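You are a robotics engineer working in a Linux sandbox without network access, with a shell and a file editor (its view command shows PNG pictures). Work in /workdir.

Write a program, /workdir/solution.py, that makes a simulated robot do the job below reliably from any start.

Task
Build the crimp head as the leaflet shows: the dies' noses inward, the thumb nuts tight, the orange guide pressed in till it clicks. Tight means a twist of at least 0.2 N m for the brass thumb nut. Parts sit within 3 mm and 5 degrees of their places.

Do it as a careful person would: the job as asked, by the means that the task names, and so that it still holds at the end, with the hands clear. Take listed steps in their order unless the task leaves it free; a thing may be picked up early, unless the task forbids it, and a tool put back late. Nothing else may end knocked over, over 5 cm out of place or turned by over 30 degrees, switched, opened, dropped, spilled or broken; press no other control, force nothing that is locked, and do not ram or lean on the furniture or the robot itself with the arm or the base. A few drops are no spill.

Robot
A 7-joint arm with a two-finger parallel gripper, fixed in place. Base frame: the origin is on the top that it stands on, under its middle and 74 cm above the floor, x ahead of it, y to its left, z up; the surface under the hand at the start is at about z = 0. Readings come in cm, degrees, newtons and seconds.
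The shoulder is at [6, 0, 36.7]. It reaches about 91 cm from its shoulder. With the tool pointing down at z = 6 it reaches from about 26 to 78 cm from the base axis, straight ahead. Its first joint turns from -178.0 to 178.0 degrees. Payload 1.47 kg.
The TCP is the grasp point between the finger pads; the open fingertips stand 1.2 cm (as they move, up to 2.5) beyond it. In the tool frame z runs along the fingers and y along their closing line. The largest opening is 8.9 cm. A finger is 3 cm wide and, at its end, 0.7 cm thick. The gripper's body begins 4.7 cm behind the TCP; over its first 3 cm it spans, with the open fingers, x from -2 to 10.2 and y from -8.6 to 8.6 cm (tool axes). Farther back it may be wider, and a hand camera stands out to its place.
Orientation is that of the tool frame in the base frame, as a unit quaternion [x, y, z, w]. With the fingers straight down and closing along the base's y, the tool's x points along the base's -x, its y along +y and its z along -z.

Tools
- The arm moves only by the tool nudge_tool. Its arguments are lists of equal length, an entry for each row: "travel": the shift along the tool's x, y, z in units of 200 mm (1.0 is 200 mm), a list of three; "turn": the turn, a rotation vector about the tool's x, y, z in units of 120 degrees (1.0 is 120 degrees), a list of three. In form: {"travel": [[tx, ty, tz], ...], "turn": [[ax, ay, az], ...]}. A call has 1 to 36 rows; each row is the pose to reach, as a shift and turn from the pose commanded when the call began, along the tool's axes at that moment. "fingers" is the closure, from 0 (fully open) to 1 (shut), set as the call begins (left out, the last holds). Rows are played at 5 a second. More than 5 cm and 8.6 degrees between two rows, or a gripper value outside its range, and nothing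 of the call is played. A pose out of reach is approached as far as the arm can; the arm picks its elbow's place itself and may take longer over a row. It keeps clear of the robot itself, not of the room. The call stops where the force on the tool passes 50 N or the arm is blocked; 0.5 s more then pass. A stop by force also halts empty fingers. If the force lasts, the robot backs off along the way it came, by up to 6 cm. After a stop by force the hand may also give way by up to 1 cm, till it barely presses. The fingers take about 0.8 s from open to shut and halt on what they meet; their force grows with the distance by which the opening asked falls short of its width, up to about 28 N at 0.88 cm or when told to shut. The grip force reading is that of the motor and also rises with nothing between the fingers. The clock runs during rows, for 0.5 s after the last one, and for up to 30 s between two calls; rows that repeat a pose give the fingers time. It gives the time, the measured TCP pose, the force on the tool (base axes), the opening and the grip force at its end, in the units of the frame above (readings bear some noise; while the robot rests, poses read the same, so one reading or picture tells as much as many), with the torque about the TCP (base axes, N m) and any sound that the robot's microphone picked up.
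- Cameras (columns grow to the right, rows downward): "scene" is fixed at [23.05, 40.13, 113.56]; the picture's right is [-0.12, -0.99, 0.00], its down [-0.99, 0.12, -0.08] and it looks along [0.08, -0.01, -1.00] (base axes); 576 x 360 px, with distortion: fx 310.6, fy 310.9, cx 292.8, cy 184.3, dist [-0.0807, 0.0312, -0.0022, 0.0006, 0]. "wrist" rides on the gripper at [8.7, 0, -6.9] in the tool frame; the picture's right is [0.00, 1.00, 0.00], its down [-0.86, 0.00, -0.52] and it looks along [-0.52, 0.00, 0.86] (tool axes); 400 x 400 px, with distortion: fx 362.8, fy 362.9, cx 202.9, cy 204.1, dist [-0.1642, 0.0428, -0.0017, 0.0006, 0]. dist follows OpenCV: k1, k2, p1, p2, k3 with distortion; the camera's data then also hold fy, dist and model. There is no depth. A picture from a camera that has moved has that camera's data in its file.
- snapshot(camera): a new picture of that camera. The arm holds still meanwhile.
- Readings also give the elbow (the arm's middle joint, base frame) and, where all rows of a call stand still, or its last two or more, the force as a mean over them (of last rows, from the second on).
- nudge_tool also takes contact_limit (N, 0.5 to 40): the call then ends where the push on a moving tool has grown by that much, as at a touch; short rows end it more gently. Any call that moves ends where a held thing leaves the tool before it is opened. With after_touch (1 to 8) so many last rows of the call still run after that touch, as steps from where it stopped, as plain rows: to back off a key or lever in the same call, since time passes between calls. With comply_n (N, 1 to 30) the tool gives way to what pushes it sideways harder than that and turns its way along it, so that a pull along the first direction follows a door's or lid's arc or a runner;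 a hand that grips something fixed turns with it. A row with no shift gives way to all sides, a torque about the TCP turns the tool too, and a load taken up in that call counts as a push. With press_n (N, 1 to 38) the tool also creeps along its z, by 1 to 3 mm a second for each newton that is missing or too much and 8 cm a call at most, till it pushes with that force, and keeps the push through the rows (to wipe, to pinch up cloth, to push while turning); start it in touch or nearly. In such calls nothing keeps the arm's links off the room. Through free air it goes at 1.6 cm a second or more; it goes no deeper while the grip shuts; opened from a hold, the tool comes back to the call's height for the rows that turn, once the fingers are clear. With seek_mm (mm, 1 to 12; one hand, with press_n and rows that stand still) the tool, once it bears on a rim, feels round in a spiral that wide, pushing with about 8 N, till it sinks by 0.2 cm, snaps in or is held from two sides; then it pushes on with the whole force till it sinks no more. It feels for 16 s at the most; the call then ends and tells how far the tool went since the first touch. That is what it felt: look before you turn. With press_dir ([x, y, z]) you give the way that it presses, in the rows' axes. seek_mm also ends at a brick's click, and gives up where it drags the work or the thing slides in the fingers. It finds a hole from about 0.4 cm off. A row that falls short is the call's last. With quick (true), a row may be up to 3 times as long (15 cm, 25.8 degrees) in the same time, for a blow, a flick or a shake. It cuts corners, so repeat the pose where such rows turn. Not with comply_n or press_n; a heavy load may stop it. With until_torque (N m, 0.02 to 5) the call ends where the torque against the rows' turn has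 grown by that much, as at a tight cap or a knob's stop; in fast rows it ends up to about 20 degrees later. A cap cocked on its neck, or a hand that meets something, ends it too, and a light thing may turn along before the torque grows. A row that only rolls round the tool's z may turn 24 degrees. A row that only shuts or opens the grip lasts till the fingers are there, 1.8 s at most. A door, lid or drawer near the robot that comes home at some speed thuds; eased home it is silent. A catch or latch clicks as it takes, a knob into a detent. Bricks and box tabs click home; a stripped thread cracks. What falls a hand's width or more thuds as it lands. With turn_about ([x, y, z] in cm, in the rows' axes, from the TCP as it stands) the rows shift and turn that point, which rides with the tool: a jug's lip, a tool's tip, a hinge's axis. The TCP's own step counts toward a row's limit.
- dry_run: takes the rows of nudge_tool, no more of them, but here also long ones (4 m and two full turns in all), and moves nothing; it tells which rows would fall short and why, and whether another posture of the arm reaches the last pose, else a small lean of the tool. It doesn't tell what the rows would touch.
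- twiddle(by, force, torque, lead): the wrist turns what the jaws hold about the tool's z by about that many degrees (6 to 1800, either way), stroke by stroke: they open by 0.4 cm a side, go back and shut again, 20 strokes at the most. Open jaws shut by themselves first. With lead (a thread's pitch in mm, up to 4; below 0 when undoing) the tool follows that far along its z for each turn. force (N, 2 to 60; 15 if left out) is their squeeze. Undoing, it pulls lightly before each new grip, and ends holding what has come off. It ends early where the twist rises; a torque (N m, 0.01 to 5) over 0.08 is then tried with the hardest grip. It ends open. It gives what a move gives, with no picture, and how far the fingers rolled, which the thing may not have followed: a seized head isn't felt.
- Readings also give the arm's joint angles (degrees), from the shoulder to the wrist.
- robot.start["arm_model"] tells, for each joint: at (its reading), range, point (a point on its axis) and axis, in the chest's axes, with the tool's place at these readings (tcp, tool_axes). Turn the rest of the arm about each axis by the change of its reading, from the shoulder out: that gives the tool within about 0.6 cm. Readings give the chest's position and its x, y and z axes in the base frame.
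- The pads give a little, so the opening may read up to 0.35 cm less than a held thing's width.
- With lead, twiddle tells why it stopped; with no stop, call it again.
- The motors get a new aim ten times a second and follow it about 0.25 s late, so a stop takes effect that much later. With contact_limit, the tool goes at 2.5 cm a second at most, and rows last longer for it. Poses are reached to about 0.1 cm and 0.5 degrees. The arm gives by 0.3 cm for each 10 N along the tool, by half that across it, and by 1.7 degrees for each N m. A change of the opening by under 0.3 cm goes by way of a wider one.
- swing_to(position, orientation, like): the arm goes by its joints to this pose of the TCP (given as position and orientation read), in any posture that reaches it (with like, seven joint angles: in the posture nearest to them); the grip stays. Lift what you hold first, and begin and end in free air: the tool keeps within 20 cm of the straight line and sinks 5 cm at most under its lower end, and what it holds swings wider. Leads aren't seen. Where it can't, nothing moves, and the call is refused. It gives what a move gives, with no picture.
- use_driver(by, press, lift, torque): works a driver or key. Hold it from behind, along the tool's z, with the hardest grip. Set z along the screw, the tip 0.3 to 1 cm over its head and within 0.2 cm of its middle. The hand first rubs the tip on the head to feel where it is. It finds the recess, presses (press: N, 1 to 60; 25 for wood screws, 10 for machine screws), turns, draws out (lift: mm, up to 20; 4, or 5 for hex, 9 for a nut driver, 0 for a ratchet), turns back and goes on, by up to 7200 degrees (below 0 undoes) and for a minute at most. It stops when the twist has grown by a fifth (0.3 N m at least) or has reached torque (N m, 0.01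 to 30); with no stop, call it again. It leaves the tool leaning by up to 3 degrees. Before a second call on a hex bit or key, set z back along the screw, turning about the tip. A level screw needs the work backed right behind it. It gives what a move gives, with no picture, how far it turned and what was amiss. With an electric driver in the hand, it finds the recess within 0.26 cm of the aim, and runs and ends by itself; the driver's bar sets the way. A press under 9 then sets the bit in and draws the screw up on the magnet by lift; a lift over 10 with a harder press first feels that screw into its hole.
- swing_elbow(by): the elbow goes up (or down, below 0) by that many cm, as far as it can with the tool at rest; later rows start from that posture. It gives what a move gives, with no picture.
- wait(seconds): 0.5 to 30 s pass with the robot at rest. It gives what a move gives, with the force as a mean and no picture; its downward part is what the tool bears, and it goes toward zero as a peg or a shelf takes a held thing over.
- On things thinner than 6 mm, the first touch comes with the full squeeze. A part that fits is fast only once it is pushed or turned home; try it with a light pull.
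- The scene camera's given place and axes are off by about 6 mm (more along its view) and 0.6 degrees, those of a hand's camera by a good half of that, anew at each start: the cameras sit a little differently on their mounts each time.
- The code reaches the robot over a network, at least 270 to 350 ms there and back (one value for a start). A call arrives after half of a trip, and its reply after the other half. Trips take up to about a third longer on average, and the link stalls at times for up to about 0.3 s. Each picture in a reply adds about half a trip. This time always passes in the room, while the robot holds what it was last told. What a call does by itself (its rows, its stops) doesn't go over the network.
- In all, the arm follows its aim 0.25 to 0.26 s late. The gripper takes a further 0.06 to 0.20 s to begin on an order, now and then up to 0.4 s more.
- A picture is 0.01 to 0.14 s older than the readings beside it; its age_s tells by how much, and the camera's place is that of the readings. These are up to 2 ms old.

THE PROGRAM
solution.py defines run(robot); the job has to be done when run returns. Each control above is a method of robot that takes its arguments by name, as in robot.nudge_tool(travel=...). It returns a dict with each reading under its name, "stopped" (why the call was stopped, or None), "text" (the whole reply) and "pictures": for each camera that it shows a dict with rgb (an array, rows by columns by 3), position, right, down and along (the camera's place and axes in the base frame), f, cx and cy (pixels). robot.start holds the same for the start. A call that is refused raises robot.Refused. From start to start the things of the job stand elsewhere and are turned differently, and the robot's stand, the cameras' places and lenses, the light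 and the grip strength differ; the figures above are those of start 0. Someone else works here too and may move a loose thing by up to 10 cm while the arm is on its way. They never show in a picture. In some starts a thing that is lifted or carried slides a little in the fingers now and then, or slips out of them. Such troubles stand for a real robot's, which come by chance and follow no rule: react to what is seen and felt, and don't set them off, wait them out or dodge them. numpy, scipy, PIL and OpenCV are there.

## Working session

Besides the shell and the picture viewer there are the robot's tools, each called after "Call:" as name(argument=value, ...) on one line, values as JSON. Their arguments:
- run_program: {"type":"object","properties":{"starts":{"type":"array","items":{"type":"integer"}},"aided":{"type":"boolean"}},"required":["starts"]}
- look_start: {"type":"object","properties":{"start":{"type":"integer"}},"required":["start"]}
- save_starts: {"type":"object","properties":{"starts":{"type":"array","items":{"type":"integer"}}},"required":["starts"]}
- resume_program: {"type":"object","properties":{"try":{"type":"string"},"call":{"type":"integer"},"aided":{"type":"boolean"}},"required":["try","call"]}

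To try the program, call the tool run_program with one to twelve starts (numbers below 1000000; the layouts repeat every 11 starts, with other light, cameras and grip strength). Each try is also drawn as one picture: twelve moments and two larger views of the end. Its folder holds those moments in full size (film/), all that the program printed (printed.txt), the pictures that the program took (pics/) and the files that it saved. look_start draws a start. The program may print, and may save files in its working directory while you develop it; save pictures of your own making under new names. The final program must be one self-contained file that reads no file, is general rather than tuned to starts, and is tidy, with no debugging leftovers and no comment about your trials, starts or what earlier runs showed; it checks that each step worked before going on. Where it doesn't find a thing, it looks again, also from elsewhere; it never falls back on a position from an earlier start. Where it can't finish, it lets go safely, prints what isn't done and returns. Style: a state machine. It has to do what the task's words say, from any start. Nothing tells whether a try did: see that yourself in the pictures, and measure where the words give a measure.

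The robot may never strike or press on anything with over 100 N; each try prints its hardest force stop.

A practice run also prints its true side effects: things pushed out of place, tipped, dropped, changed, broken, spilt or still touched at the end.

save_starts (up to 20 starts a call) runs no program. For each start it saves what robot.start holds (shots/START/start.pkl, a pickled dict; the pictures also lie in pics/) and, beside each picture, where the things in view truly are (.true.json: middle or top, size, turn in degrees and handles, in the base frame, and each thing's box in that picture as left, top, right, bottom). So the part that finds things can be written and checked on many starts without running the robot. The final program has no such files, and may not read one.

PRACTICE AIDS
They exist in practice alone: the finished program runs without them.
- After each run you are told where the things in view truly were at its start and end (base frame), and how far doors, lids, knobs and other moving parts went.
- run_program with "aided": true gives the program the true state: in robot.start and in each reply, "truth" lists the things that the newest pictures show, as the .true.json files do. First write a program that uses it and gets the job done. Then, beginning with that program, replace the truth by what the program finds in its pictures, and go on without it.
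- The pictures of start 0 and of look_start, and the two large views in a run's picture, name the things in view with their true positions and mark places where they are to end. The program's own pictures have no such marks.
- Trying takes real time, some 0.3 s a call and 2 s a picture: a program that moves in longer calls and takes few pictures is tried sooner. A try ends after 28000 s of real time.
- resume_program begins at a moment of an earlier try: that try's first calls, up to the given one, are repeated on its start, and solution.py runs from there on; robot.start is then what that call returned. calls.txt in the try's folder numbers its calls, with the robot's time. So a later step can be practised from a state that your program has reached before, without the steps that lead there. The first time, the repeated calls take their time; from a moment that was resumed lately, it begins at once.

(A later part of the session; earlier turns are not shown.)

```bash
cd /workdir; cat src/g_job.py
```

```text
# ---------------------------------------------------------------------------------- the job

TWIST, TIGHT = 0.35, 0.22       # N m: what a nut is given, and what it must then be felt to bear
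THREAD_PITCH = 1.0              # mm
# Views of the housing: the tool's yaw against the outward direction, the distance and the pitch.
CLOSE_VIEWS = [(180, 21, 83), (90, 19, 59), (-80, 21, 48), (-150, 30, 66)]
# Views of the bench: the target's reach and its azimuth against the housing's, the distance and the pitch.
WIDE_VIEWS = [(24, -24, 48, 65), (46, -22, 45, 85), (68, -14, 44, 90), (68, 14, 44, 90), (46, 22, 45, 85),
              (24, 24, 48, 65), (38, 0, 46, 72)]
OTHER_VIEWS = [(25, -45, 44, 70), (42, -8, 36, 95), (58, -8, 36, 80), (76, 0, 38, 80), (58, 12, 36, 80),
               (42, 12, 36, 95), (48, 42, 40, 80), (30, 55, 42, 75), (30, 95, 42, 75), (20, 0, 40, 55)]


class State(Enum):
    FIND_HOUSING = auto()
    CALIBRATE = auto()
    SURVEY = auto()
    CHOOSE = auto()
    APPROACH = auto()
    GRASP = auto()
    BRING = auto()
    INSERT = auto()
    START_THREAD = auto()
    TIGHTEN = auto()
    CHECK_TWIST = auto()
    CLICK_IN = auto()
    VERIFY = auto()
    BACK_OUT = auto()
    SET_DOWN = auto()
    FEEL_SEAT = auto()
    LOOK_AGAIN = auto()
    SEARCH = auto()
    RECOVER = auto()
    INSPECT = auto()
    GIVE_UP = auto()
    DONE = auto()


class Job:
    """The state machine. Each state is the method of its name, which returns the next state."""
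    PATIENCE = 20           # how often a state may come round before one more part is in its seat

    def __init__(self, robot):
        self.robot, self.arm = robot, Arm(robot)
        self.housing = self.bench = self.world = self.planner = None
        self.pick = self.grip = self.home = self.place = None
        self.unsure = None      # the pick whose part may or may not be in its seat
        self.visits = Counter()

    def run(self):
        state = State.FIND_HOUSING
        while state is not State.DONE:
            self.visits[state] += 1
            if self.visits[state] > self.PATIENCE:
                state = State.GIVE_UP
            note('STATE', state.name)
            try:
                state = getattr(self, state.name.lower())()
            except (Blocked, Dropped) as trouble:
                note('TROUBLE', repr(trouble))
                state = State.RECOVER

    @property
    def kind(self):
        return self.pick.part.kind

    @property
    def outward(self):
        return bearing(self.housing[:3, 3] - ARM_AXIS)

    @property
    def shortfall(self):
        """How far the held part still is above its home."""
        return (self.arm.pose @ self.grip)[2, 3] - self.pick.seat.pose[2, 3]

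    # ---- getting to know the bench

    def find_housing(self):
        scene = Picture(self.robot.start['pictures']['scene'])
        housing, match = spot_housing(scene, (35, 10), 50, 0.3)
        guess = housing[:3, 3] - ARM_AXIS if match > 0.7 else 38 * spoke(bearing_of_bench(scene))
        self.arm.move(raised(self.arm.pose, max(0, 36 - self.arm.pose[2, 3])))
        for offset in (0, 30, -30, 60, -60):
            target = ARM_AXIS + carry(turn(Z, offset), guess)
            for picture in self.take([aimed_at(target, 46, bearing(guess) + offset + 180, 72)]):
                housing, match = spot_housing(picture, target, 25, 0.2)
                note('housing', match, housing[:3, 3])
                if match > 0.6:
                    self.housing, picture.grey = housing, white_balance([picture], housing)
                    self.bench = Bench([picture], housing, [(HOUSING, housing)])
                    return State.CALIBRATE
        return State.GIVE_UP

    def calibrate(self):
        deck, again = self.housing[:3, 3] + DECK * Z, 12 * (self.visits[State.CALIBRATE] - 1) % 36
        sides = [[aimed_at(deck, distance, self.outward + side * (yaw + again), pitch) for yaw, distance, pitch in CLOSE_VIEWS]
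                 for side in (1, -1)]
        note('sides', [np.round([self.bench.danger(view) for view in views], 2) for views in sides])
        pictures = self.take(min(sides, key=lambda views: sum(map(self.bench.danger, views))))
        if len(pictures) < 3:
            return State.CALIBRATE
        self.arm.bias += self.arm.pose[:3, 3] - pictures[-1].tool[:3, 3]
        housing, _ = spot_housing(pictures[0], deck, 3, 0.1, on_green=False)
        housing, mount_error, share = calibrate(pictures, housing)
        note('CAL', housing[:3, 3], share, self.arm.bias)
        self.arm.rise()
        if share < 0.75:
            return State.FIND_HOUSING
        self.housing = orient_housing(pictures, housing)
        self.arm.mount_error, self.arm.grey = mount_error, white_balance(pictures, self.housing)
        self.world = World(self.housing)
        return State.SURVEY

    def survey(self):
        pictures = self.take_wide(WIDE_VIEWS)
        self.world.update(pictures, ARM_AXIS, 100, any_rest=False)
        self.bench = Bench(pictures, self.housing, self.world.head() + [part.body for part in self.world.loose])
        self.planner = Planner(self.arm.kinematics, self.world, self.bench)
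        return State.CHOOSE

    def take(self, views):
        """Pictures from those of the views that are in reach."""
        pictures = []
        for view in views:
            if self.arm.kinematics.posture(view) is not None:
                self.arm.swing(view)
                pictures.append(self.arm.look())
        return pictures

    def take_wide(self, views):
        self.arm.rise()
        self.arm.open_to(OPEN)
        return self.take([aimed_at(ARM_AXIS + reach * spoke(self.outward + aside), distance, self.outward + aside + 180, pitch)
                          for reach, aside, distance, pitch in views])

    def take_close(self, target, distance, count):
        """Pictures of the target from several sides."""
        pictures = []
        self.arm.rise()
        self.arm.open_to(OPEN)
        for view in self.planner.views(target, distance, count):
            self.go_to(view)
            pictures.append(self.arm.look())
        return pictures

    def go_to(self, tool, height=Arm.OVERHEAD):
        self.arm.travel(tool, self.bench.danger(tool) > 0.2, height)

    # ---- fetching a part

    def choose(self):
        seats = self.world.open_seats
        if not seats:
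            return State.INSPECT
        parts = sorted((part for part in self.world.loose if part.kind is seats[0].kind), key=lambda part: -part.match)
        if sum(part.match > 0.62 for part in parts) < len(seats):
            if self.unsure:
                return State.FEEL_SEAT
            if self.visits[State.SEARCH] < 2:
                return State.SEARCH
        self.pick = self.planner.pick(parts[:len(seats)]) or self.planner.pick(parts[len(seats):])
        return State.APPROACH if self.pick else State.SEARCH

    def approach(self):
        """Goes to just over the part, and plans anew from how it is seen to lie there."""
        pick, self.place, self.unsure = self.pick, self.pick.part.middle, None
        note('pick', pick)
        doubts = sum(gap(tool, pick.tool) < 3 for tool in self.planner.failed)
        self.planner.failed.append(pick.tool)
        self.go_to(pick.hover)
        self.arm.open_to(max(pick.opening, 5))
        self.world.loose.remove(pick.part)
        part = follow(self.arm.look(), pick.part, self.world.bodies())
        note('followed', part and part.middle)
        if part is None and doubts % 3 < 2:
            return State.LOOK_AGAIN
        self.planner.failed.pop()
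        self.world.loose.append(part or pick.part)
        self.pick = self.planner.pick(self.world.loose[-1:], near=pick.tool)
        if not self.pick:
            return State.LOOK_AGAIN
        return State.GRASP if self.arm.is_at(self.pick.hover, 2.5, 20) else State.APPROACH

    def grasp(self):
        pick, arm = self.pick, self.arm
        arm.open_to(pick.opening)
        if arm.feel_to(pick.hover, backed(pick.tool, HOVER), pick.tool):
            arm.settle(pick.tool, 0.08)
        if arm.is_at(pick.tool, 0.3, 3) and arm.close_on(pick.width) and (self.measure_grip() or not pick.seat):
            self.world.loose.remove(pick.part)
            return State.BRING if pick.seat else State.SET_DOWN
        note('missed', arm.width, (inverse(pick.tool) @ arm.pose)[:3, 3])
        self.planner.failed.append(pick.tool)
        self.world.loose.remove(pick.part)
        self.let_go(pick.opening)
        return State.LOOK_AGAIN

    def measure_grip(self):
        """Sees where the part, still on the bench, has come to lie between the pads. Tells whether it is there."""
        picture = self.arm.look()
        pose = picture.tool @ self.pick.grip
        pose = raised(pose, self.kind.foot(self.pick.part.pose) - self.kind.foot(pose))
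        pose, share = refine([picture], self.kind, pose, [0.4, 0.1, 0, 0, 0, 5 * (self.kind is COVER)],
                             reach=0.3, axes=turn(Z, heading(picture.tool)))
        self.grip = inverse(picture.tool) @ pose if share > 0.35 else self.pick.grip
        note('grip', share, self.grip[:3, 3] - self.pick.grip[:3, 3], self.arm.width)
        return share > 0.35

    def has_slid(self):
        """Looks at the held part; where it has moved between the pads, takes that as its grip."""
        picture = self.arm.look()
        expected = picture.tool @ self.grip
        _, stay = refine([picture], self.kind, expected, np.zeros(6))
        pose, share = refine([picture], self.kind, expected, [0.6, 0, 0.6, 0, 12, 0], reach=0.4, axes=picture.tool)
        note('slid', stay, share, (inverse(picture.tool) @ pose)[:3, 3] - self.grip[:3, 3], angle_between(pose, expected))
        if share < stay + 0.15:
            return stay < 0.3
        self.grip = inverse(picture.tool) @ pose
        return True

    def bring(self):
        seat = self.pick.seat
        self.home = self.planner.home(seat, self.grip)
        if self.home is None:
            return State.SET_DOWN
        self.arm.move(*self.planner.route(self.kind, self.grip, self.arm.pose, raised(self.home, seat.rim + 0.8)))
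        self.unsure = self.pick
        return State.SET_DOWN if self.has_slid() else State.INSERT

    def set_down(self):
        """Stands the held part on a free spot of the bench, to take it anew from there."""
        arm, pick, self.unsure = self.arm, self.pick, None
        swung = rotation_vector(self.grip @ inverse(pick.grip))[1]
        tools = (self.planner.parking(self.kind, self.grip, lean, pick.opening, arm.pose[:3, 3] * [1, 1, 0])
                 for lean in (np.clip(pick.end_lean + swung, LEANS[0], LEANS[-1]), pick.end_lean, pick.lean))
        tool = next((tool for tool in tools if tool is not None), None)
        if tool is None:
            return State.GIVE_UP
        note('park', tool[:3, 3], wrist_roll(tool), lean_of(tool))
        self.planner.failed.append(tool)
        arm.move(*self.planner.route(self.kind, self.grip, arm.pose, tool))
        self.has_slid()
        tool = raised(tool, self.world.level - self.kind.foot(tool @ self.grip))
        if arm.feel_to(raised(tool, 0.6)):
            arm.feel_to(raised(tool, -0.8), limit=3, step=0.15)
        pose = arm.pose @ self.grip
        note('down', self.kind.foot(pose) - self.world.level, tilt(pose), arm.reading['joint angles'])
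        if self.kind.foot(pose) > self.world.level + 1.2 and self.visits[State.SET_DOWN] % 3:
            return State.SET_DOWN
        self.planner.failed.pop()
        self.place = carry(pose, self.kind.middle)
        self.let_go(pick.opening)
        if tilt(pose) > 12:
            return State.LOOK_AGAIN
        pose = self.kind.resting(turn(Z, heading(pose)), np.r_[self.place[:2], self.world.level])
        self.world.loose.append(Part(self.kind, pose, 1.0))
        return State.CHOOSE

    def let_go(self, opening):
        self.arm.open_to(opening)
        self.arm.move(backed(self.arm.pose, HOVER), hover_over(self.arm.pose), step=1.5)

    # ---- fitting it

    def insert(self):
        arm, seat = self.arm, self.pick.seat
        over = raised(self.home, seat.rim + 0.25)
        if arm.feel_to(over, step=0.4):
            arm.settle(over, 0.03)
        note('over', self.shortfall, (inverse(self.home) @ arm.pose)[:3, 3])
        arm.press(5, comply_n=2)
        note('pressed', self.shortfall, (inverse(self.home) @ arm.pose)[:3, 3], angle_between(self.home, arm.pose))
        if self.shortfall > seat.rim - 0.2:
            arm.press(8, seek_mm=2.5)
            note('sought', self.shortfall, (inverse(self.home) @ arm.pose)[:3, 3])
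        if self.shortfall > seat.rim - 0.2:
            return State.BACK_OUT
        if self.kind is NUT:
            return State.START_THREAD
        if self.kind is GUIDE:
            return State.CLICK_IN
        if self.shortfall > 0.12:
            arm.press(9, comply_n=2)
            note('pressed more', self.shortfall, (inverse(self.home) @ arm.pose)[:3, 3])
        return State.VERIFY if self.shortfall < (0.7 if self.kind is COVER else 0.3) else State.BACK_OUT

    def back_out(self):
        if not self.arm.feel_to(raised(self.arm.pose, self.pick.seat.rim + 0.8 - self.shortfall), limit=15):
            return State.START_THREAD if self.kind is NUT else State.INSERT
        return State.BRING if self.visits[State.BACK_OUT] % 2 else State.SET_DOWN

    def start_thread(self):
        """Gives the nut half a turn, and tries with a light pull whether it has caught."""
        arm = self.arm
        arm.play([arm.pose @ turn(Z, angle) for angle in range(15, 181, 15)], press_n=6, comply_n=2)
        note('turned', self.shortfall, (inverse(self.home) @ arm.pose)[:3, 3])
        arm.play([raised(arm.pose, 0.5)] * 4)
        note('pulled', self.shortfall, arm.reading['wrist_force'], arm.reading.get('mean force'))
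        return State.TIGHTEN if arm.reading['wrist_force'][2] < -2.5 else State.BACK_OUT

    def twist_nut(self, **how):
        """Turns the nut on its stud, from a wrist wound back. Tells why that stopped, if it did."""
        tips = carry(self.pick.seat.pose, 0.7 * Z)
        tool = backed(shift(tips) @ pointing_down(bearing(tips - ARM_AXIS) + 240), fingertip(NUT.width))
        self.arm.open_to(NUT.width + 1.2)
        self.arm.move(tool)
        self.arm.settle(tool, 0.1)
        self.arm.call(self.robot.twiddle, **how)
        note('twiddled', self.shortfall, self.arm.reading.get('fingers rolled'), self.arm.reading['stopped'])
        return self.arm.reading['stopped'] or ''

    def tighten(self):
        why = self.twist_nut(by=1800, lead=THREAD_PITCH, torque=TWIST)
        if 'nothing' in why:
            return State.RECOVER
        return State.CHECK_TWIST if 'torque asked for' in why or self.visits[State.TIGHTEN] > 4 else State.TIGHTEN

    def check_twist(self):
        return State.VERIFY if 'torque asked for' in self.twist_nut(by=90, torque=TIGHT) else State.TIGHTEN

    def click_in(self):
        for force in (10, 15, 20):
            if self.arm.has_heard('snap'):
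                break
            self.arm.press(force, rows=8)
            note('clicking', force, self.shortfall)
        return State.VERIFY if self.arm.has_heard('snap') else State.BACK_OUT

    def verify(self):
        arm, seat = self.arm, self.pick.seat
        arm.open_to(max(arm.width, self.kind.width + 0.45))
        arm.move(raised(arm.pose, HOVER), step=1.2)
        arm.open_to(6.5)
        self.place = seat.pose[:3, 3]
        seat.filled = (self.sits(seat, [arm.look()]) or self.sits(seat, self.take_close(self.place, 20, 2))
                       or self.visits[State.FEEL_SEAT] > 1)
        if not seat.filled:
            return State.LOOK_AGAIN
        self.unsure = None
        self.visits.clear()
        self.planner.failed.clear()
        return State.CHOOSE

    def sits(self, seat, pictures):
        """Whether the pictures show the part home in its seat."""
        pose, share = refine(pictures, seat.kind, seat.pose, [0, 0, 0.5, 0, 0, 0], self.world.head(but=seat), reach=0.2)
        note('sits', seat.kind.name, share, pose[2, 3] - seat.pose[2, 3])
        return share > 0.35 and abs(pose[2, 3] - seat.pose[2, 3]) < 0.2

    # ---- troubles

    def feel_seat(self):
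        """Shuts the fingers where the last part should sit; if it is there, fits it anew."""
        arm, self.pick, self.unsure = self.arm, self.unsure, None
        self.place = self.home[:3, 3]
        self.go_to(raised(self.home, HOVER + 1))
        arm.open_to(self.kind.width + 0.7)
        if not (arm.feel_to(raised(self.home, 0.3)) and arm.close_on(self.kind.width)):
            self.let_go(self.kind.width + 0.7)
            return State.CHOOSE
        self.unsure = self.pick
        if self.kind is NUT:
            return State.START_THREAD
        arm.press(12, comply_n=2)
        return State.VERIFY

    def look_again(self):
        """Looks from several sides round the place where a part was missed or lost."""
        target = np.r_[self.place[:2], self.world.level]
        self.world.update(self.take_close(target, 32, 3), target, 16)
        return State.CHOOSE

    def search(self):
        if self.visits[State.SEARCH] > 4:
            return State.GIVE_UP
        self.world.update(self.take_wide(WIDE_VIEWS if self.visits[State.SEARCH] % 2 else OTHER_VIEWS), ARM_AXIS, 100)
        return State.CHOOSE

    def recover(self):
        """After a drop or an unforeseen stop: gets the hand clear, then looks at what has happened."""
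        arm = self.arm
        self.place = carry(arm.pose, fingertip(arm.width) * Z)
        if not arm.feel_to(raised(arm.pose, 3), limit=15) and self.unsure:
            self.let_go(self.kind.width + 0.7)
        if self.planner is None:
            return State.FIND_HOUSING
        return State.SET_DOWN if arm.holding else State.LOOK_AGAIN

    # ---- the end

    def inspect(self):
        pictures = self.take_close(self.housing[:3, 3] + STUD_TOP * Z, 22, 2)
        self.arm.rise()
        for seat in self.world.seats:
            if seat.kind in (COVER, NUT, GUIDE) and not self.sits(seat, pictures):
                print(f'The {seat.kind.name} does not look right in its seat.')
        print('The crimp head is built.')
        return State.DONE

    def give_up(self):
        try:
            if self.arm.holding:
                self.arm.feel_to(raised(self.arm.pose, self.world.level - self.kind.foot(self.arm.pose @ self.grip)), step=0.25)
                self.let_go(self.pick.opening)
            self.arm.rise()
        except (Blocked, Dropped):
            print('The hand could not be taken clear.')
        missing = Counter(seat.kind.name for seat in self.world.seats if not seat.filled) if self.world else {}
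        print('Not done:', ', '.join(f'{count} x {name}' for name, count in missing.items()) or 'the housing was not found')
        return State.DONE


def run(robot):
    Job(robot).run()
```

```bash
cd /workdir; cat src/b_picture.py src/c_parts.py
```

```text
# ---------------------------------------------------------------------------------- pictures

class Picture:
    """A picture with its camera; a wrist picture also knows the tool's pose and the opening."""

    def __init__(self, data, width=None, mount_error=np.eye(4), grey=(0, 0)):
        self.rgb = np.asarray(data['rgb'], np.float32)
        self.size = self.rgb.shape[:2]
        self.focal = np.array([data['f'], data.get('fy', data['f'])])
        self.centre = np.array([data['cx'], data['cy']])
        self.distortion = np.array(data.get('dist', np.zeros(5)), float)
        self.given = frame(data['position'], np.c_[data['right'], data['down'], data['along']])
        self.tool = self.given @ inverse(CAMERA_MOUNT)
        self.width = width
        self.camera = self.given @ mount_error
        self.grey = grey

    @property
    def eye(self):
        return self.camera[:3, 3]

    def project(self, points):
        local = (np.asarray(points) - self.eye) @ self.camera[:3, :3]
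        depth = np.maximum(local[..., 2], 1e-3)
        x, y = (local[..., 0] / depth).clip(-1.6, 1.6), (local[..., 1] / depth).clip(-1.6, 1.6)
        k1, k2, p1, p2, k3 = self.distortion
        r = x * x + y * y
        near = np.minimum(r, 1.4)
        radial = 1 + near * (k1 + near * (k2 + near * k3))
        return np.stack([x * radial + 2 * p1 * x * y + p2 * (r + 2 * x * x),
                         y * radial + 2 * p2 * x * y + p1 * (r + 2 * y * y)], -1) * self.focal + self.centre

    def ray(self, pixel):
        flat = cv2.undistortPoints(((pixel - self.centre) / self.focal).reshape(1, 1, 2), np.eye(3), self.distortion)
        ray = self.camera[:3, :3] @ np.r_[flat.ravel(), 1]
        return ray / np.linalg.norm(ray)

    def on_level(self, pixel, height):
        """The point at that height which the pixel shows."""
        ray = self.ray(pixel)
        return self.eye + ray * (height - self.eye[2]) / min(ray[2], -0.05)

    def scale_at(self, point):
        """Pixels to the cm."""
        return self.focal[0] / np.linalg.norm(point - self.eye)

    def shows(self, point, margin=0):
        pixel = self.project(point)
        return bool(self.within(pixel, margin)) and not self.fingers[int(pixel[1]), int(pixel[0])]

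    def within(self, pixels, margin=0):
        return ((pixels >= margin) & (pixels <= np.array(self.size[::-1]) - 1 - margin)).all(-1)

    def sample(self, layer, points, outside=0.0):
        pixels = self.project(points)
        values = ndimage.map_coordinates(layer, [pixels[..., 1], pixels[..., 0]], order=1, output=np.float32)
        return np.where(self.within(pixels), values, outside).astype(np.float32)

    def cover_of(self, shapes, pose, grow=0):
        """The pixels that these shapes cover."""
        mask = np.zeros(self.size, np.uint8)
        for shape in shapes:
            corners = carry(pose, shape.corners)
            ahead = (corners - self.eye) @ self.camera[:3, 2] > 1
            if ahead.sum() > 2:
                hull = cv2.convexHull(np.int32(16 * self.project(corners[ahead])))
                cv2.fillConvexPoly(mask, hull, 1, shift=4)
        return cv2.dilate(mask, disc(grow)) > 0

    @cached_property
    def fingers(self):
        if self.width is None:
            return np.zeros(self.size, bool)
        return self.cover_of(finger_shapes(self.width), self.tool, grow=3)

    @cached_property
    def light(self):
        return cv2.GaussianBlur(self.rgb.mean(2), (0, 0), 0.7)

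    @cached_property
    def chroma(self):
        """Red and blue against green, as logarithms."""
        logs = np.log(cv2.GaussianBlur(self.rgb, (0, 0), 0.9) + 6)
        return logs[..., [0, 2]] - logs[..., [1]]

    @cached_property
    def greenness(self):
        red, blue = self.chroma[..., 0], self.chroma[..., 1]
        return np.where((red < 0) & (blue < 0.02), -(red + blue) / 2, 0)

    @cached_property
    def logs(self):
        return list(np.log(self.rgb + 20).transpose(2, 0, 1))

    @cached_property
    def colours(self):
        """How much each pixel looks like each material, from 0 to 1."""
        red, blue = self.chroma[..., 0] - self.grey[0], self.chroma[..., 1] - self.grey[1]
        orange = ramp(red + 0.33 * blue, 0.1, 0.24)
        glint = ramp(self.light, 200, 230) * ramp(blue, -0.03, -0.1)
        brass = np.maximum(ramp(red - blue, 0.08, 0.3), glint) * (1 - orange)
        paint = ramp(blue, 0.15, 0.35)
        plain = (1 - paint) * (1 - orange) * (1 - brass)
        green = weights = plain * ramp(red, -0.05, -0.16) * ramp(blue, 0.03, -0.03) * ~self.fingers
        for _ in range(3):
            shade = self.light / local_mean(self.light, weights ** 2)
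            weights = green * ramp(shade, 0.45, 0.7)
        pallor = red / np.minimum(local_mean(red, weights ** 2), -0.08)
        layers = {'bench': weights * ramp(red, -0.09, -0.16), 'brass': brass, 'orange': orange, 'blue': paint,
                  'steel': plain * np.maximum(ramp(shade, 0.66, 0.46), ramp(pallor, 0.62, 0.3)),
                  'greenish': ramp(red, -0.04, -0.1) * (1 - paint), 'bright': ramp(shade, 0.5, 0.9)}
        return {name: layer.astype(np.float32) for name, layer in layers.items()}


def local_mean(layer, weights):
    small = cv2.resize(np.dstack([layer * weights, weights]), None, fx=0.25, fy=0.25, interpolation=cv2.INTER_AREA)
    small = cv2.GaussianBlur(small, (0, 0), 6) + 1e-3 * small.mean((0, 1)) + 1e-9
    return cv2.resize(small[..., 0] / small[..., 1], layer.shape[::-1])


def disc(radius):
    return cv2.getStructuringElement(cv2.MORPH_ELLIPSE, (2 * radius + 1,) * 2)


def ramp(values, zero, one):
    return np.clip((values - zero) / (one - zero), 0, 1)


def level_grid(centre, reach, step, height):
    offsets = np.arange(-reach, reach + step / 2, step)
    xs, ys = np.meshgrid(centre[0] + offsets, centre[1] + offsets)
    return np.dstack([xs, ys, np.full_like(xs, height)])


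def find_edges(picture, layers, points, tangents, reach, lighter=None):
    """Looks across each tangent for the picture's edge near its point; with lighter, for a rise in that direction.

    Gives the pixels found, the unit normals and the edges' strengths.
    """
    pixels = picture.project(points)
    along = picture.project(points + 0.01 * tangents) - pixels
    along /= np.linalg.norm(along, axis=1)[:, None] + 1e-12
    normals = np.c_[-along[:, 1], along[:, 0]]
    if lighter is not None:
        normals *= np.where(((picture.project(points + 0.01 * lighter) - pixels) * normals).sum(1) < 0, -1, 1)[:, None]
    steps = np.arange(-reach - 1, reach + 1.01, 0.25)
    spots = (pixels[:, None, None] + normals[:, None, None] * steps[:, None, None]
             + along[:, None, None] * np.array([-1.0, 0.0, 1.0])[:, None])
    profiles = np.stack([ndimage.map_coordinates(layer, [spots[..., 1], spots[..., 0]], order=1, mode='nearest').mean(2)
                         for layer in layers], -1)
    slopes = profiles[:, 6:] - profiles[:, :-6]
    slopes = np.linalg.norm(slopes, axis=2) if lighter is None else slopes[..., 0]
    steps = steps[3:-3]
    before, here, after = slopes[:, :-2], slopes[:, 1:-1], slopes[:, 2:]
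    peaks = np.where((here >= before) & (here > after), here, 0)
    rows, best = np.arange(len(points)), (peaks * (1 - 0.5 * (steps[1:-1] / (reach + 0.5)) ** 2)).argmax(1)
    before, here, after = before[rows, best], here[rows, best], after[rows, best]
    offsets = steps[best + 1] + 0.25 * np.clip((before - after) / (2 * (before - 2 * here + after) - 1e-9), -1, 1)
    strengths = np.where(picture.within(pixels, reach + 2), peaks[rows, best], 0)
    return pixels + normals * offsets[:, None], normals, strengths


def solve(misses, values, spreads, scale):
    """Robust least squares of misses(values) in pixels; the values are held near zero by their spreads."""
    values = np.array(values, float)
    for _ in range(4):
        errors = misses(values)
        slopes = np.stack([(misses(values + 1e-3 * unit) - errors) / 1e-3 for unit in np.eye(len(values))], 1)
        weights = 1 / (1 + (errors / scale) ** 2)
        prior = 1 / np.square(spreads)
        values -= np.linalg.solve(slopes.T @ (slopes * weights[:, None]) + np.diag(prior),
                                  slopes.T @ (errors * weights) + prior * values)
    return values


# ---------------------------------------------------------------------------------- the housing

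def deck_pattern(points):
    """1 where the housing's deck is solid, 0 in its slots and its bore."""
    solid = np.linalg.norm(points[..., :2], axis=-1) > BORE_RADIUS
    for angle in SLOT_ANGLES:
        out, side = points @ spoke(angle), points @ spoke(angle + 90)
        solid &= ~((out > SLOT_INNER) & (out < SLOT_OUTER) & (abs(side) < SLOT_HALF_WIDTH))
    return solid.astype(np.float32)


def spot_housing(picture, centre, reach, step, on_green=True):
    """The pose (its turn only up to 60 degrees) and the match of the best star of slots on green."""
    ground = level_grid(centre, reach + 5, step, DECK)
    light = picture.sample(picture.light, ground) + np.indices(ground.shape[:2], np.float32).sum(0) % 2 * 2
    patch = level_grid((0, 0), 4.8, step, 0)
    half = len(patch) // 2
    green = picture.sample(ramp(picture.greenness, 0.06, 0.16), ground * [1, 1, 0])
    radii = np.linalg.norm(level_grid((0, 0), 14, step, 0), axis=2)
    ring = ((radii > 11) & (radii < 14)).astype(np.float32)
    on_bench = ramp(cv2.filter2D(green, -1, ring / ring.sum()), 0.1, 0.3)[half:-half, half:-half] if on_green else 1
    best = (None, 0)
    for yaw in np.arange(0, 60, 3):
        pattern = cv2.GaussianBlur(deck_pattern(carry(turn(Z, -yaw), patch)), (0, 0), 0.25 / step)
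        match = cv2.matchTemplate(light, pattern, cv2.TM_CCOEFF_NORMED) * on_bench
        row, column = np.unravel_index(match.argmax(), match.shape)
        if match.max() > best[1]:
            best = (shift(*ground[row + half, column + half, :2], 0) @ turn(Z, yaw), match.max())
    return best


def bearing_of_bench(picture):
    """The direction from the arm in which the picture shows the green bench."""
    ground = level_grid(ARM_AXIS, 75, 2, 0).reshape(-1, 3)
    green = (picture.sample(picture.greenness, ground) > 0.16) & (abs(reach_of(ground) - 50) < 25)
    return bearing(np.median(ground[green], axis=0) - ARM_AXIS) if green.any() else 0


def deck_edges():
    """Points on the rims of the slots and the bore, with the directions toward the lighter deck."""
    points, outward = [], []
    for angle in SLOT_ANGLES:
        out, side = spoke(angle), spoke(angle + 90)
        for sign in (-1, 1):
            for radius in np.linspace(SLOT_INNER + 0.3, SLOT_OUTER - 0.3, 8):
                points.append(radius * out + sign * SLOT_HALF_WIDTH * side)
                outward.append(sign * side)
            for across in np.linspace(-0.45, 0.45, 4):
                points.append((SLOT_OUTER if sign > 0 else SLOT_INNER) * out + across * side)
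                outward.append(sign * out)
    for radius, sign, count in ((BORE_RADIUS, 1, 24), (DECK_RADIUS, -1, 72)):
        rays = spoke(np.linspace(0, 360, count, endpoint=False))
        points.extend(radius * rays)
        outward.extend(sign * rays)
    return np.array(points) + DECK * Z, np.array(outward)


def calibrate(pictures, housing):
    """Fits the housing's pose and the wrist camera's mounting error to the deck's edges in all pictures.

    Gives both, and the share of the edges that were found where the fit puts them.
    """
    points, outward = deck_edges()
    layers = [[(picture.light / 255) ** 2.2] for picture in pictures]

    def place(values):
        for picture in pictures:
            picture.camera = picture.given @ twist(values[4:])
        return housing @ shift(values[:3]) @ turn(Z, values[3])

    def misses(values):
        world = carry(place(values), points)
        return np.concatenate([((picture.project(world[seen]) - pixels[seen]) * normals[seen]).sum(1)
                               for picture, (pixels, normals, seen) in zip(pictures, found)])

    values = np.zeros(10)
    for reach in (9, 9, 6, 4, 3, 2):
        pose = place(values)
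        hints = outward @ pose[:3, :3].T
        found = []
        for picture, layer in zip(pictures, layers):
            pixels, normals, strengths = find_edges(picture, layer, carry(pose, points), np.cross(hints, Z), reach, hints)
            found.append((pixels, normals, strengths > 0.25 * np.median(strengths)))
        values = solve(misses, values, [9, 9, 0.3, 20, 1, 1, 0.5, 1, 1, 1], reach / 6)
    share = (abs(misses(values)) < 0.7).sum() / (len(points) * len(pictures))
    return place(values), twist(values[4:]), share


def orient_housing(pictures, housing):
    """Of the six turns that the slots allow, the one at which the studs and the square plate match too."""
    def stud_contrast(pose):
        spots = (STUDS[:, None, None] + 0.4 * spoke(np.arange(0.0, 360, 45))[:, None]
                 + np.linspace(DECK + 0.3, SHOULDER, 5)[:, None] * Z)
        return sum(np.std(picture.sample(picture.light, carry(pose, stud)))
                   for picture in pictures for stud in spots if picture.within(picture.project(carry(pose, stud))).all())

    def plate_green(pose):
        corners = np.vstack([radius * spoke(np.array([45.0, 135, 225, 315])) for radius in (8.3, 8.8, 9.3)]) + 0.6 * Z
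        return sum(picture.sample(picture.greenness, carry(pose, corners)).sum() for picture in pictures)

    housing = max((housing @ turn(Z, angle) for angle in (0, 60)), key=stud_contrast)
    return min((housing @ turn(Z, angle) for angle in (0, 120, 240)), key=plate_green)


def white_balance(pictures, housing):
    """The chroma of the grey deck."""
    ring = carry(housing, circle(5.6, DECK * Z, 0.5)[0])
    return [np.median([picture.sample(picture.chroma[..., channel], ring) for picture in pictures]) for channel in (0, 1)]


# ---------------------------------------------------------------------------------- finding parts

@dataclass(eq=False)
class Part:
    kind: Kind
    pose: np.ndarray
    match: float = 0.0

    @property
    def middle(self):
        return carry(self.pose, self.kind.middle)

    @property
    def body(self):
        return self.kind.solids, self.pose

    @property
    def upright(self):
        return tilt(self.pose) < 5

    def near(self, point, distance):
        return np.linalg.norm((self.middle - point)[:2]) < distance


class Stencil:
    """Compares a kind's silhouette with the patch of a picture round a point."""

    def __init__(self, picture, kind, point, slack, ignored):
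        self.picture, self.kind, self.point = picture, kind, point
        scale = picture.scale_at(point)
        self.zoom = min(1.0, 22 / (kind.radius * scale))
        self.border = max(2, round(0.3 * min(kind.radius, 3) * scale * self.zoom))
        self.half = int(1.3 * kind.radius * scale * self.zoom) + self.border
        self.slack = int(slack * scale * self.zoom) + 1
        self.pixel = picture.project(point)
        reach = self.half + self.slack
        warp = np.c_[self.zoom * np.eye(2), reach - self.zoom * self.pixel]
        layers = np.dstack([2 * picture.colours[kind.colour] - 1, 2 * picture.colours['bright'] - 1, np.ones(picture.size)])
        patch = cv2.warpAffine(np.float32(layers * ~ignored[..., None]), warp, (2 * reach + 1,) * 2)
        self.patch, self.seen = np.ascontiguousarray(patch[..., :2]), patch[..., 2]

    def template(self, pose):
        labels = np.zeros((2 * self.half + 1,) * 2, np.uint8)
        shapes = [(carry(pose, solid.corners), 2 if solid is NOSE else 1) for solid in self.kind.solids]
        for corners, label in sorted(shapes, key=lambda shape: -np.linalg.norm(shape[0].mean(0) - self.picture.eye)):
            pixels = (self.picture.project(corners) - self.pixel) * self.zoom + self.half
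            cv2.fillConvexPoly(labels, cv2.convexHull(np.int32(16 * pixels)), label, shift=4)
        inside = cv2.erode(labels, disc(1)) / 2.0 > 0
        inside = (inside + np.float32(labels > 0)) / 2
        around = (cv2.dilate(labels, disc(self.border)) > 0) - inside
        nose, body = inside * (labels == 2), inside * (labels == 1)
        tone = 0.3 * (nose / (nose.sum() + 4) - body / body.sum()) if self.kind is DIE else 0 * inside
        return np.float32(np.dstack([inside / inside.sum() - around / around.sum(), tone]))

    def match(self, attitude):
        """The best match (up to 1) in this attitude, the ray to the part's middle, and the share that was in sight."""
        template = self.template(shift(self.point) @ attitude @ shift(-self.kind.middle))
        weights = abs(template).sum(2)
        scores = cv2.matchTemplate(self.patch, template, cv2.TM_CCORR)
        row, column = np.unravel_index(scores.argmax(), scores.shape)
        seen = (self.seen[row:row + len(weights), column:column + len(weights)] * weights).sum()
        ray = self.picture.ray(self.pixel + (np.array([column, row]) - self.slack) / self.zoom)
        return scores.max() / max(seen, 0.6 * weights.sum()), ray, seen / weights.sum()


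def attitudes(kind, rest):
    """The kind's attitudes in this rest, in steps of the turn about the vertical."""
    round_about = kind is not DIE and abs(rest[2, 2]) > 0.99
    return [turn(Z, angle) @ rest for angle in ([0] if round_about else np.arange(0, 360, 10))]


def blobs(picture, kind, centre, reach, ignored):
    """Points near the centre, at the height of a part on its level, where a patch of the kind's colour stands out."""
    size = 0.4 * kind.radius
    step = size / 3
    ground = level_grid(centre, reach + 3 * size, step, centre[2] + kind.middle[2])
    layer = picture.sample(picture.colours[kind.colour] * ~ignored, ground)
    response = cv2.GaussianBlur(layer, (0, 0), 3) - cv2.GaussianBlur(layer, (0, 0), 8)
    peaks = (response == cv2.dilate(response, disc(5))) & (response > 0.25)
    return [point for point in ground[peaks] if np.linalg.norm((point - centre)[:2]) < reach]


def on_bench(picture, part):
    """The share of the part's surroundings that is green bench."""
    ring = cv2.dilate(np.uint8(picture.cover_of(*part.body)), disc(2)) > 0
    wide = cv2.dilate(np.uint8(ring), disc(int(1.2 * picture.scale_at(part.middle)))) > 0
    ring = wide & ~ring & ~picture.fingers
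    return picture.colours['bench' if part.kind is DIE else 'greenish'][ring].mean() if ring.any() else 0


def hidden_by(picture, known):
    return np.any([picture.fingers] + [picture.cover_of(solids, pose, grow=1) for solids, pose in known], axis=0)


def find_parts(picture, kind, centre, reach, known, rest):
    """What looks like this kind in this rest, near the centre and on its level, apart from the known bodies."""
    ignored = hidden_by(picture, known)
    parts = []
    for point in blobs(picture, kind, centre, reach, ignored):
        stencil = Stencil(picture, kind, point, 0.6 * kind.radius, ignored)
        (match, ray, seen), attitude = max(((stencil.match(attitude), attitude) for attitude in attitudes(kind, rest)),
                                           key=lambda trial: trial[0][0])
        if match > 0.5 and seen > 0.6:
            height = carry(kind.resting(attitude, centre), kind.middle)[2]
            place = picture.eye + ray * (height - picture.eye[2]) / ray[2]
            parts.append(Part(kind, kind.resting(attitude, (*place[:2], centre[2])), match))
    return parts


def support(picture, part, known=()):
    """How well the picture shows the part's silhouette at its pose, and the share of it that is in sight."""
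    if not picture.within(picture.project(part.middle)):
        return 0.0, 0.0
    stencil = Stencil(picture, part.kind, part.middle, 0.2, hidden_by(picture, known))
    match, _, seen = stencil.match(frame(np.zeros(3), part.pose[:3, :3]))
    return match, seen


def cover_turned(pictures, pose):
    """The cover's pose, turned till its holes lie on the dark spots."""
    def darkness(pose):
        holes = carry(pose, COVER_HOLES + COVER_TOP * Z)
        return sum(picture.sample(picture.light - local_mean(picture.light, picture.colours['blue']), holes).sum()
                   for picture in pictures)
    return min((pose @ turn(Z, angle) for angle in range(-60, 60, 2)), key=darkness)


def bush_turned(pictures, pose):
    """The bush's pose, turned end for end if the pictures show its blind hole to be at the other end."""
    points, tangents = circle(0.55, BUSH_TOP * Z, 0.1)

    def votes(pose):
        top = carry(pose, BUSH_TOP * Z)
        rims = [find_edges(picture, picture.logs, carry(pose, points), tangents @ pose[:3, :3].T,
                           max(1, 0.12 * picture.scale_at(top)))[2] for picture in pictures
                if picture.shows(top, 15) and (picture.eye - top) @ pose[:3, 2] > 0.3 * np.linalg.norm(picture.eye - top)]
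        return sum(np.sign(np.median(strengths) - 0.2) for strengths in rims)
    return max(pose, pose @ shift(BUSH_TOP * Z) @ ON_HEAD, key=votes)


def settle_on_level(pictures, part, known=(), reach=0.3):
    """The part with its place and turn on its level fitted to the edges, and the share of its edges that fit."""
    kind, pose = part.kind, part.pose
    spreads = [0.5, 0.5, 0, 0, 0, 12 if kind is DIE or 10 < tilt(pose) < 170 else 0]
    if kind is COVER:
        pose = cover_turned(pictures, refine(pictures, kind, pose, spreads, known, reach)[0])
        spreads[5] = 12
    if kind is BUSH:
        pose = bush_turned(pictures, refine(pictures, kind, pose, spreads, known, reach)[0])
    pose, share = refine(pictures, kind, pose, spreads, known, reach)
    return Part(kind, pose, part.match), share


def follow(picture, part, known):
    """The part fitted to a near picture of the place where it was last seen, or None if it does not lie so."""
    found, share = settle_on_level([picture], part, known, 0.5)
    about = Part(part.kind, shift(part.middle) @ turn(Z, 180) @ shift(-part.middle) @ part.pose)
    if share < 0.35 or part.kind is DIE and settle_on_level([picture], about, known, 0.5)[1] > share + 0.05:
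        return None
    return found


def judge(pictures, part, known):
    """The part fitted to all the pictures that show it, with a match that counts silhouettes and edges."""
    views = [(picture, *support(picture, part, known)) for picture in pictures]
    views = sorted((view for view in views if view[2] > 0.7), key=lambda view: -view[1])[:3]
    if not views or views[0][1] < 0.5 or max(on_bench(picture, part) for picture, _, _ in views) < 0.45:
        return Part(part.kind, part.pose, 0.0)
    part, share = settle_on_level([picture for picture, match, _ in views if match > 0.6 * views[0][1]], part, known)
    trials = [support(picture, part, known) for picture, _, _ in views]
    matches = [match * (0.4 + 0.6 * seen) for match, seen in trials]
    part.match = 0.25 * max(matches) + 0.25 * np.mean(matches) + 0.5 * share
    return part


def best_apart(parts):
    """Of fits that overlap, only the best; in doubt, the upright one."""
    kept = []
    for part in sorted(parts, key=lambda part: -part.match - 0.04 * part.upright):
        if all(np.linalg.norm(part.middle - other.middle) > 1.7 for other in kept):
            kept.append(part)
    return kept


def read_bench(pictures, centre, reach, known, any_rest):
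    """The loose parts that these pictures show near the centre, resting on its level, the surest first."""
    fields = [(picture, picture.on_level(picture.centre, centre[2]), 0.85 * (picture.eye[2] - centre[2]))
              for picture in pictures]
    fields = [field if field[2] < 0.6 * reach else (field[0], centre, reach) for field in fields]
    parts = []
    for kind in KINDS:
        for rest in kind.rests if any_rest else [UPRIGHT]:
            sightings = [part for picture, middle, radius in fields
                         for part in find_parts(picture, kind, middle, radius, known, rest)]
            parts += [judge(pictures, part, known) for part in best_apart(sightings)]
    return [part for part in best_apart(parts) if part.match > 0.55]


def visible_edges(picture, kind, pose, known):
    """The part's edge points that the picture can show, and their tangents, in the part's frame."""
    eye = carry(inverse(pose), picture.eye)
    spacing = 3 / picture.scale_at(pose[:3, 3])
    edges = [solid.edges(eye, spacing) for solid in kind.solids]
    edges += [circle(radius, centre, spacing / 2) for radius, centre in kind.rings]
    points, tangents = (np.vstack(arrays) for arrays in zip(*edges))
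    hidden = np.any([solid.hides(points, eye, -0.02) for solid in kind.solids], axis=0)
    for solids, place in [(finger_shapes(picture.width), picture.tool), *known]:
        local = carry(inverse(place) @ pose, points)
        for solid in solids:
            hidden |= solid.hides(local, carry(inverse(place), picture.eye), 0.05)
    hidden |= ~picture.within(picture.project(carry(pose, points)), 4)
    return points[~hidden], tangents[~hidden]


def refine(pictures, kind, pose, spreads, known=(), reach=0.25, axes=np.eye(4)):
    """Fits the part's edges to the pictures'. spreads says how far it may shift along and turn about the axes.

    Gives the pose, and the share of its edges that the pictures show there.
    """
    pivot = frame(carry(pose, kind.middle), axes[:3, :3])
    free = np.nonzero(spreads)[0]
    start = inverse(pivot) @ pose

    def place(values):
        return pivot @ twist(values @ np.eye(6)[free]) @ start

    def misses(values):
        moved = place(values)
        return np.concatenate([((picture.project(carry(moved, points)) - pixels) * normals).sum(1)
                               for picture, (points, pixels, normals) in zip(pictures, found)])

    values = np.zeros(len(free))
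    for share in (1, 1, 0.6, 0.4, 0):
        pose, found, count = place(values), [], 0
        for picture in pictures:
            points, tangents = visible_edges(picture, kind, pose, known)
            span = max(2, share * reach * picture.scale_at(pose[:3, 3]))
            if len(points):
                pixels, normals, strengths = find_edges(picture, picture.logs, carry(pose, points),
                                                        tangents @ pose[:3, :3].T, span)
                clear = strengths > 0.1
                found.append((points[clear], pixels[clear], normals[clear]))
            else:
                found.append((points, points[:, :2], points[:, :2]))
            count += len(points)
        if sum(len(points) for points, _, _ in found) < 12:
            return pose, 0.0
        if len(free):
            values = solve(misses, values, np.array(spreads)[free] / 3, max(0.7, span / 4))
    return place(values), np.exp(-np.square(misses(values))).sum() / count
```

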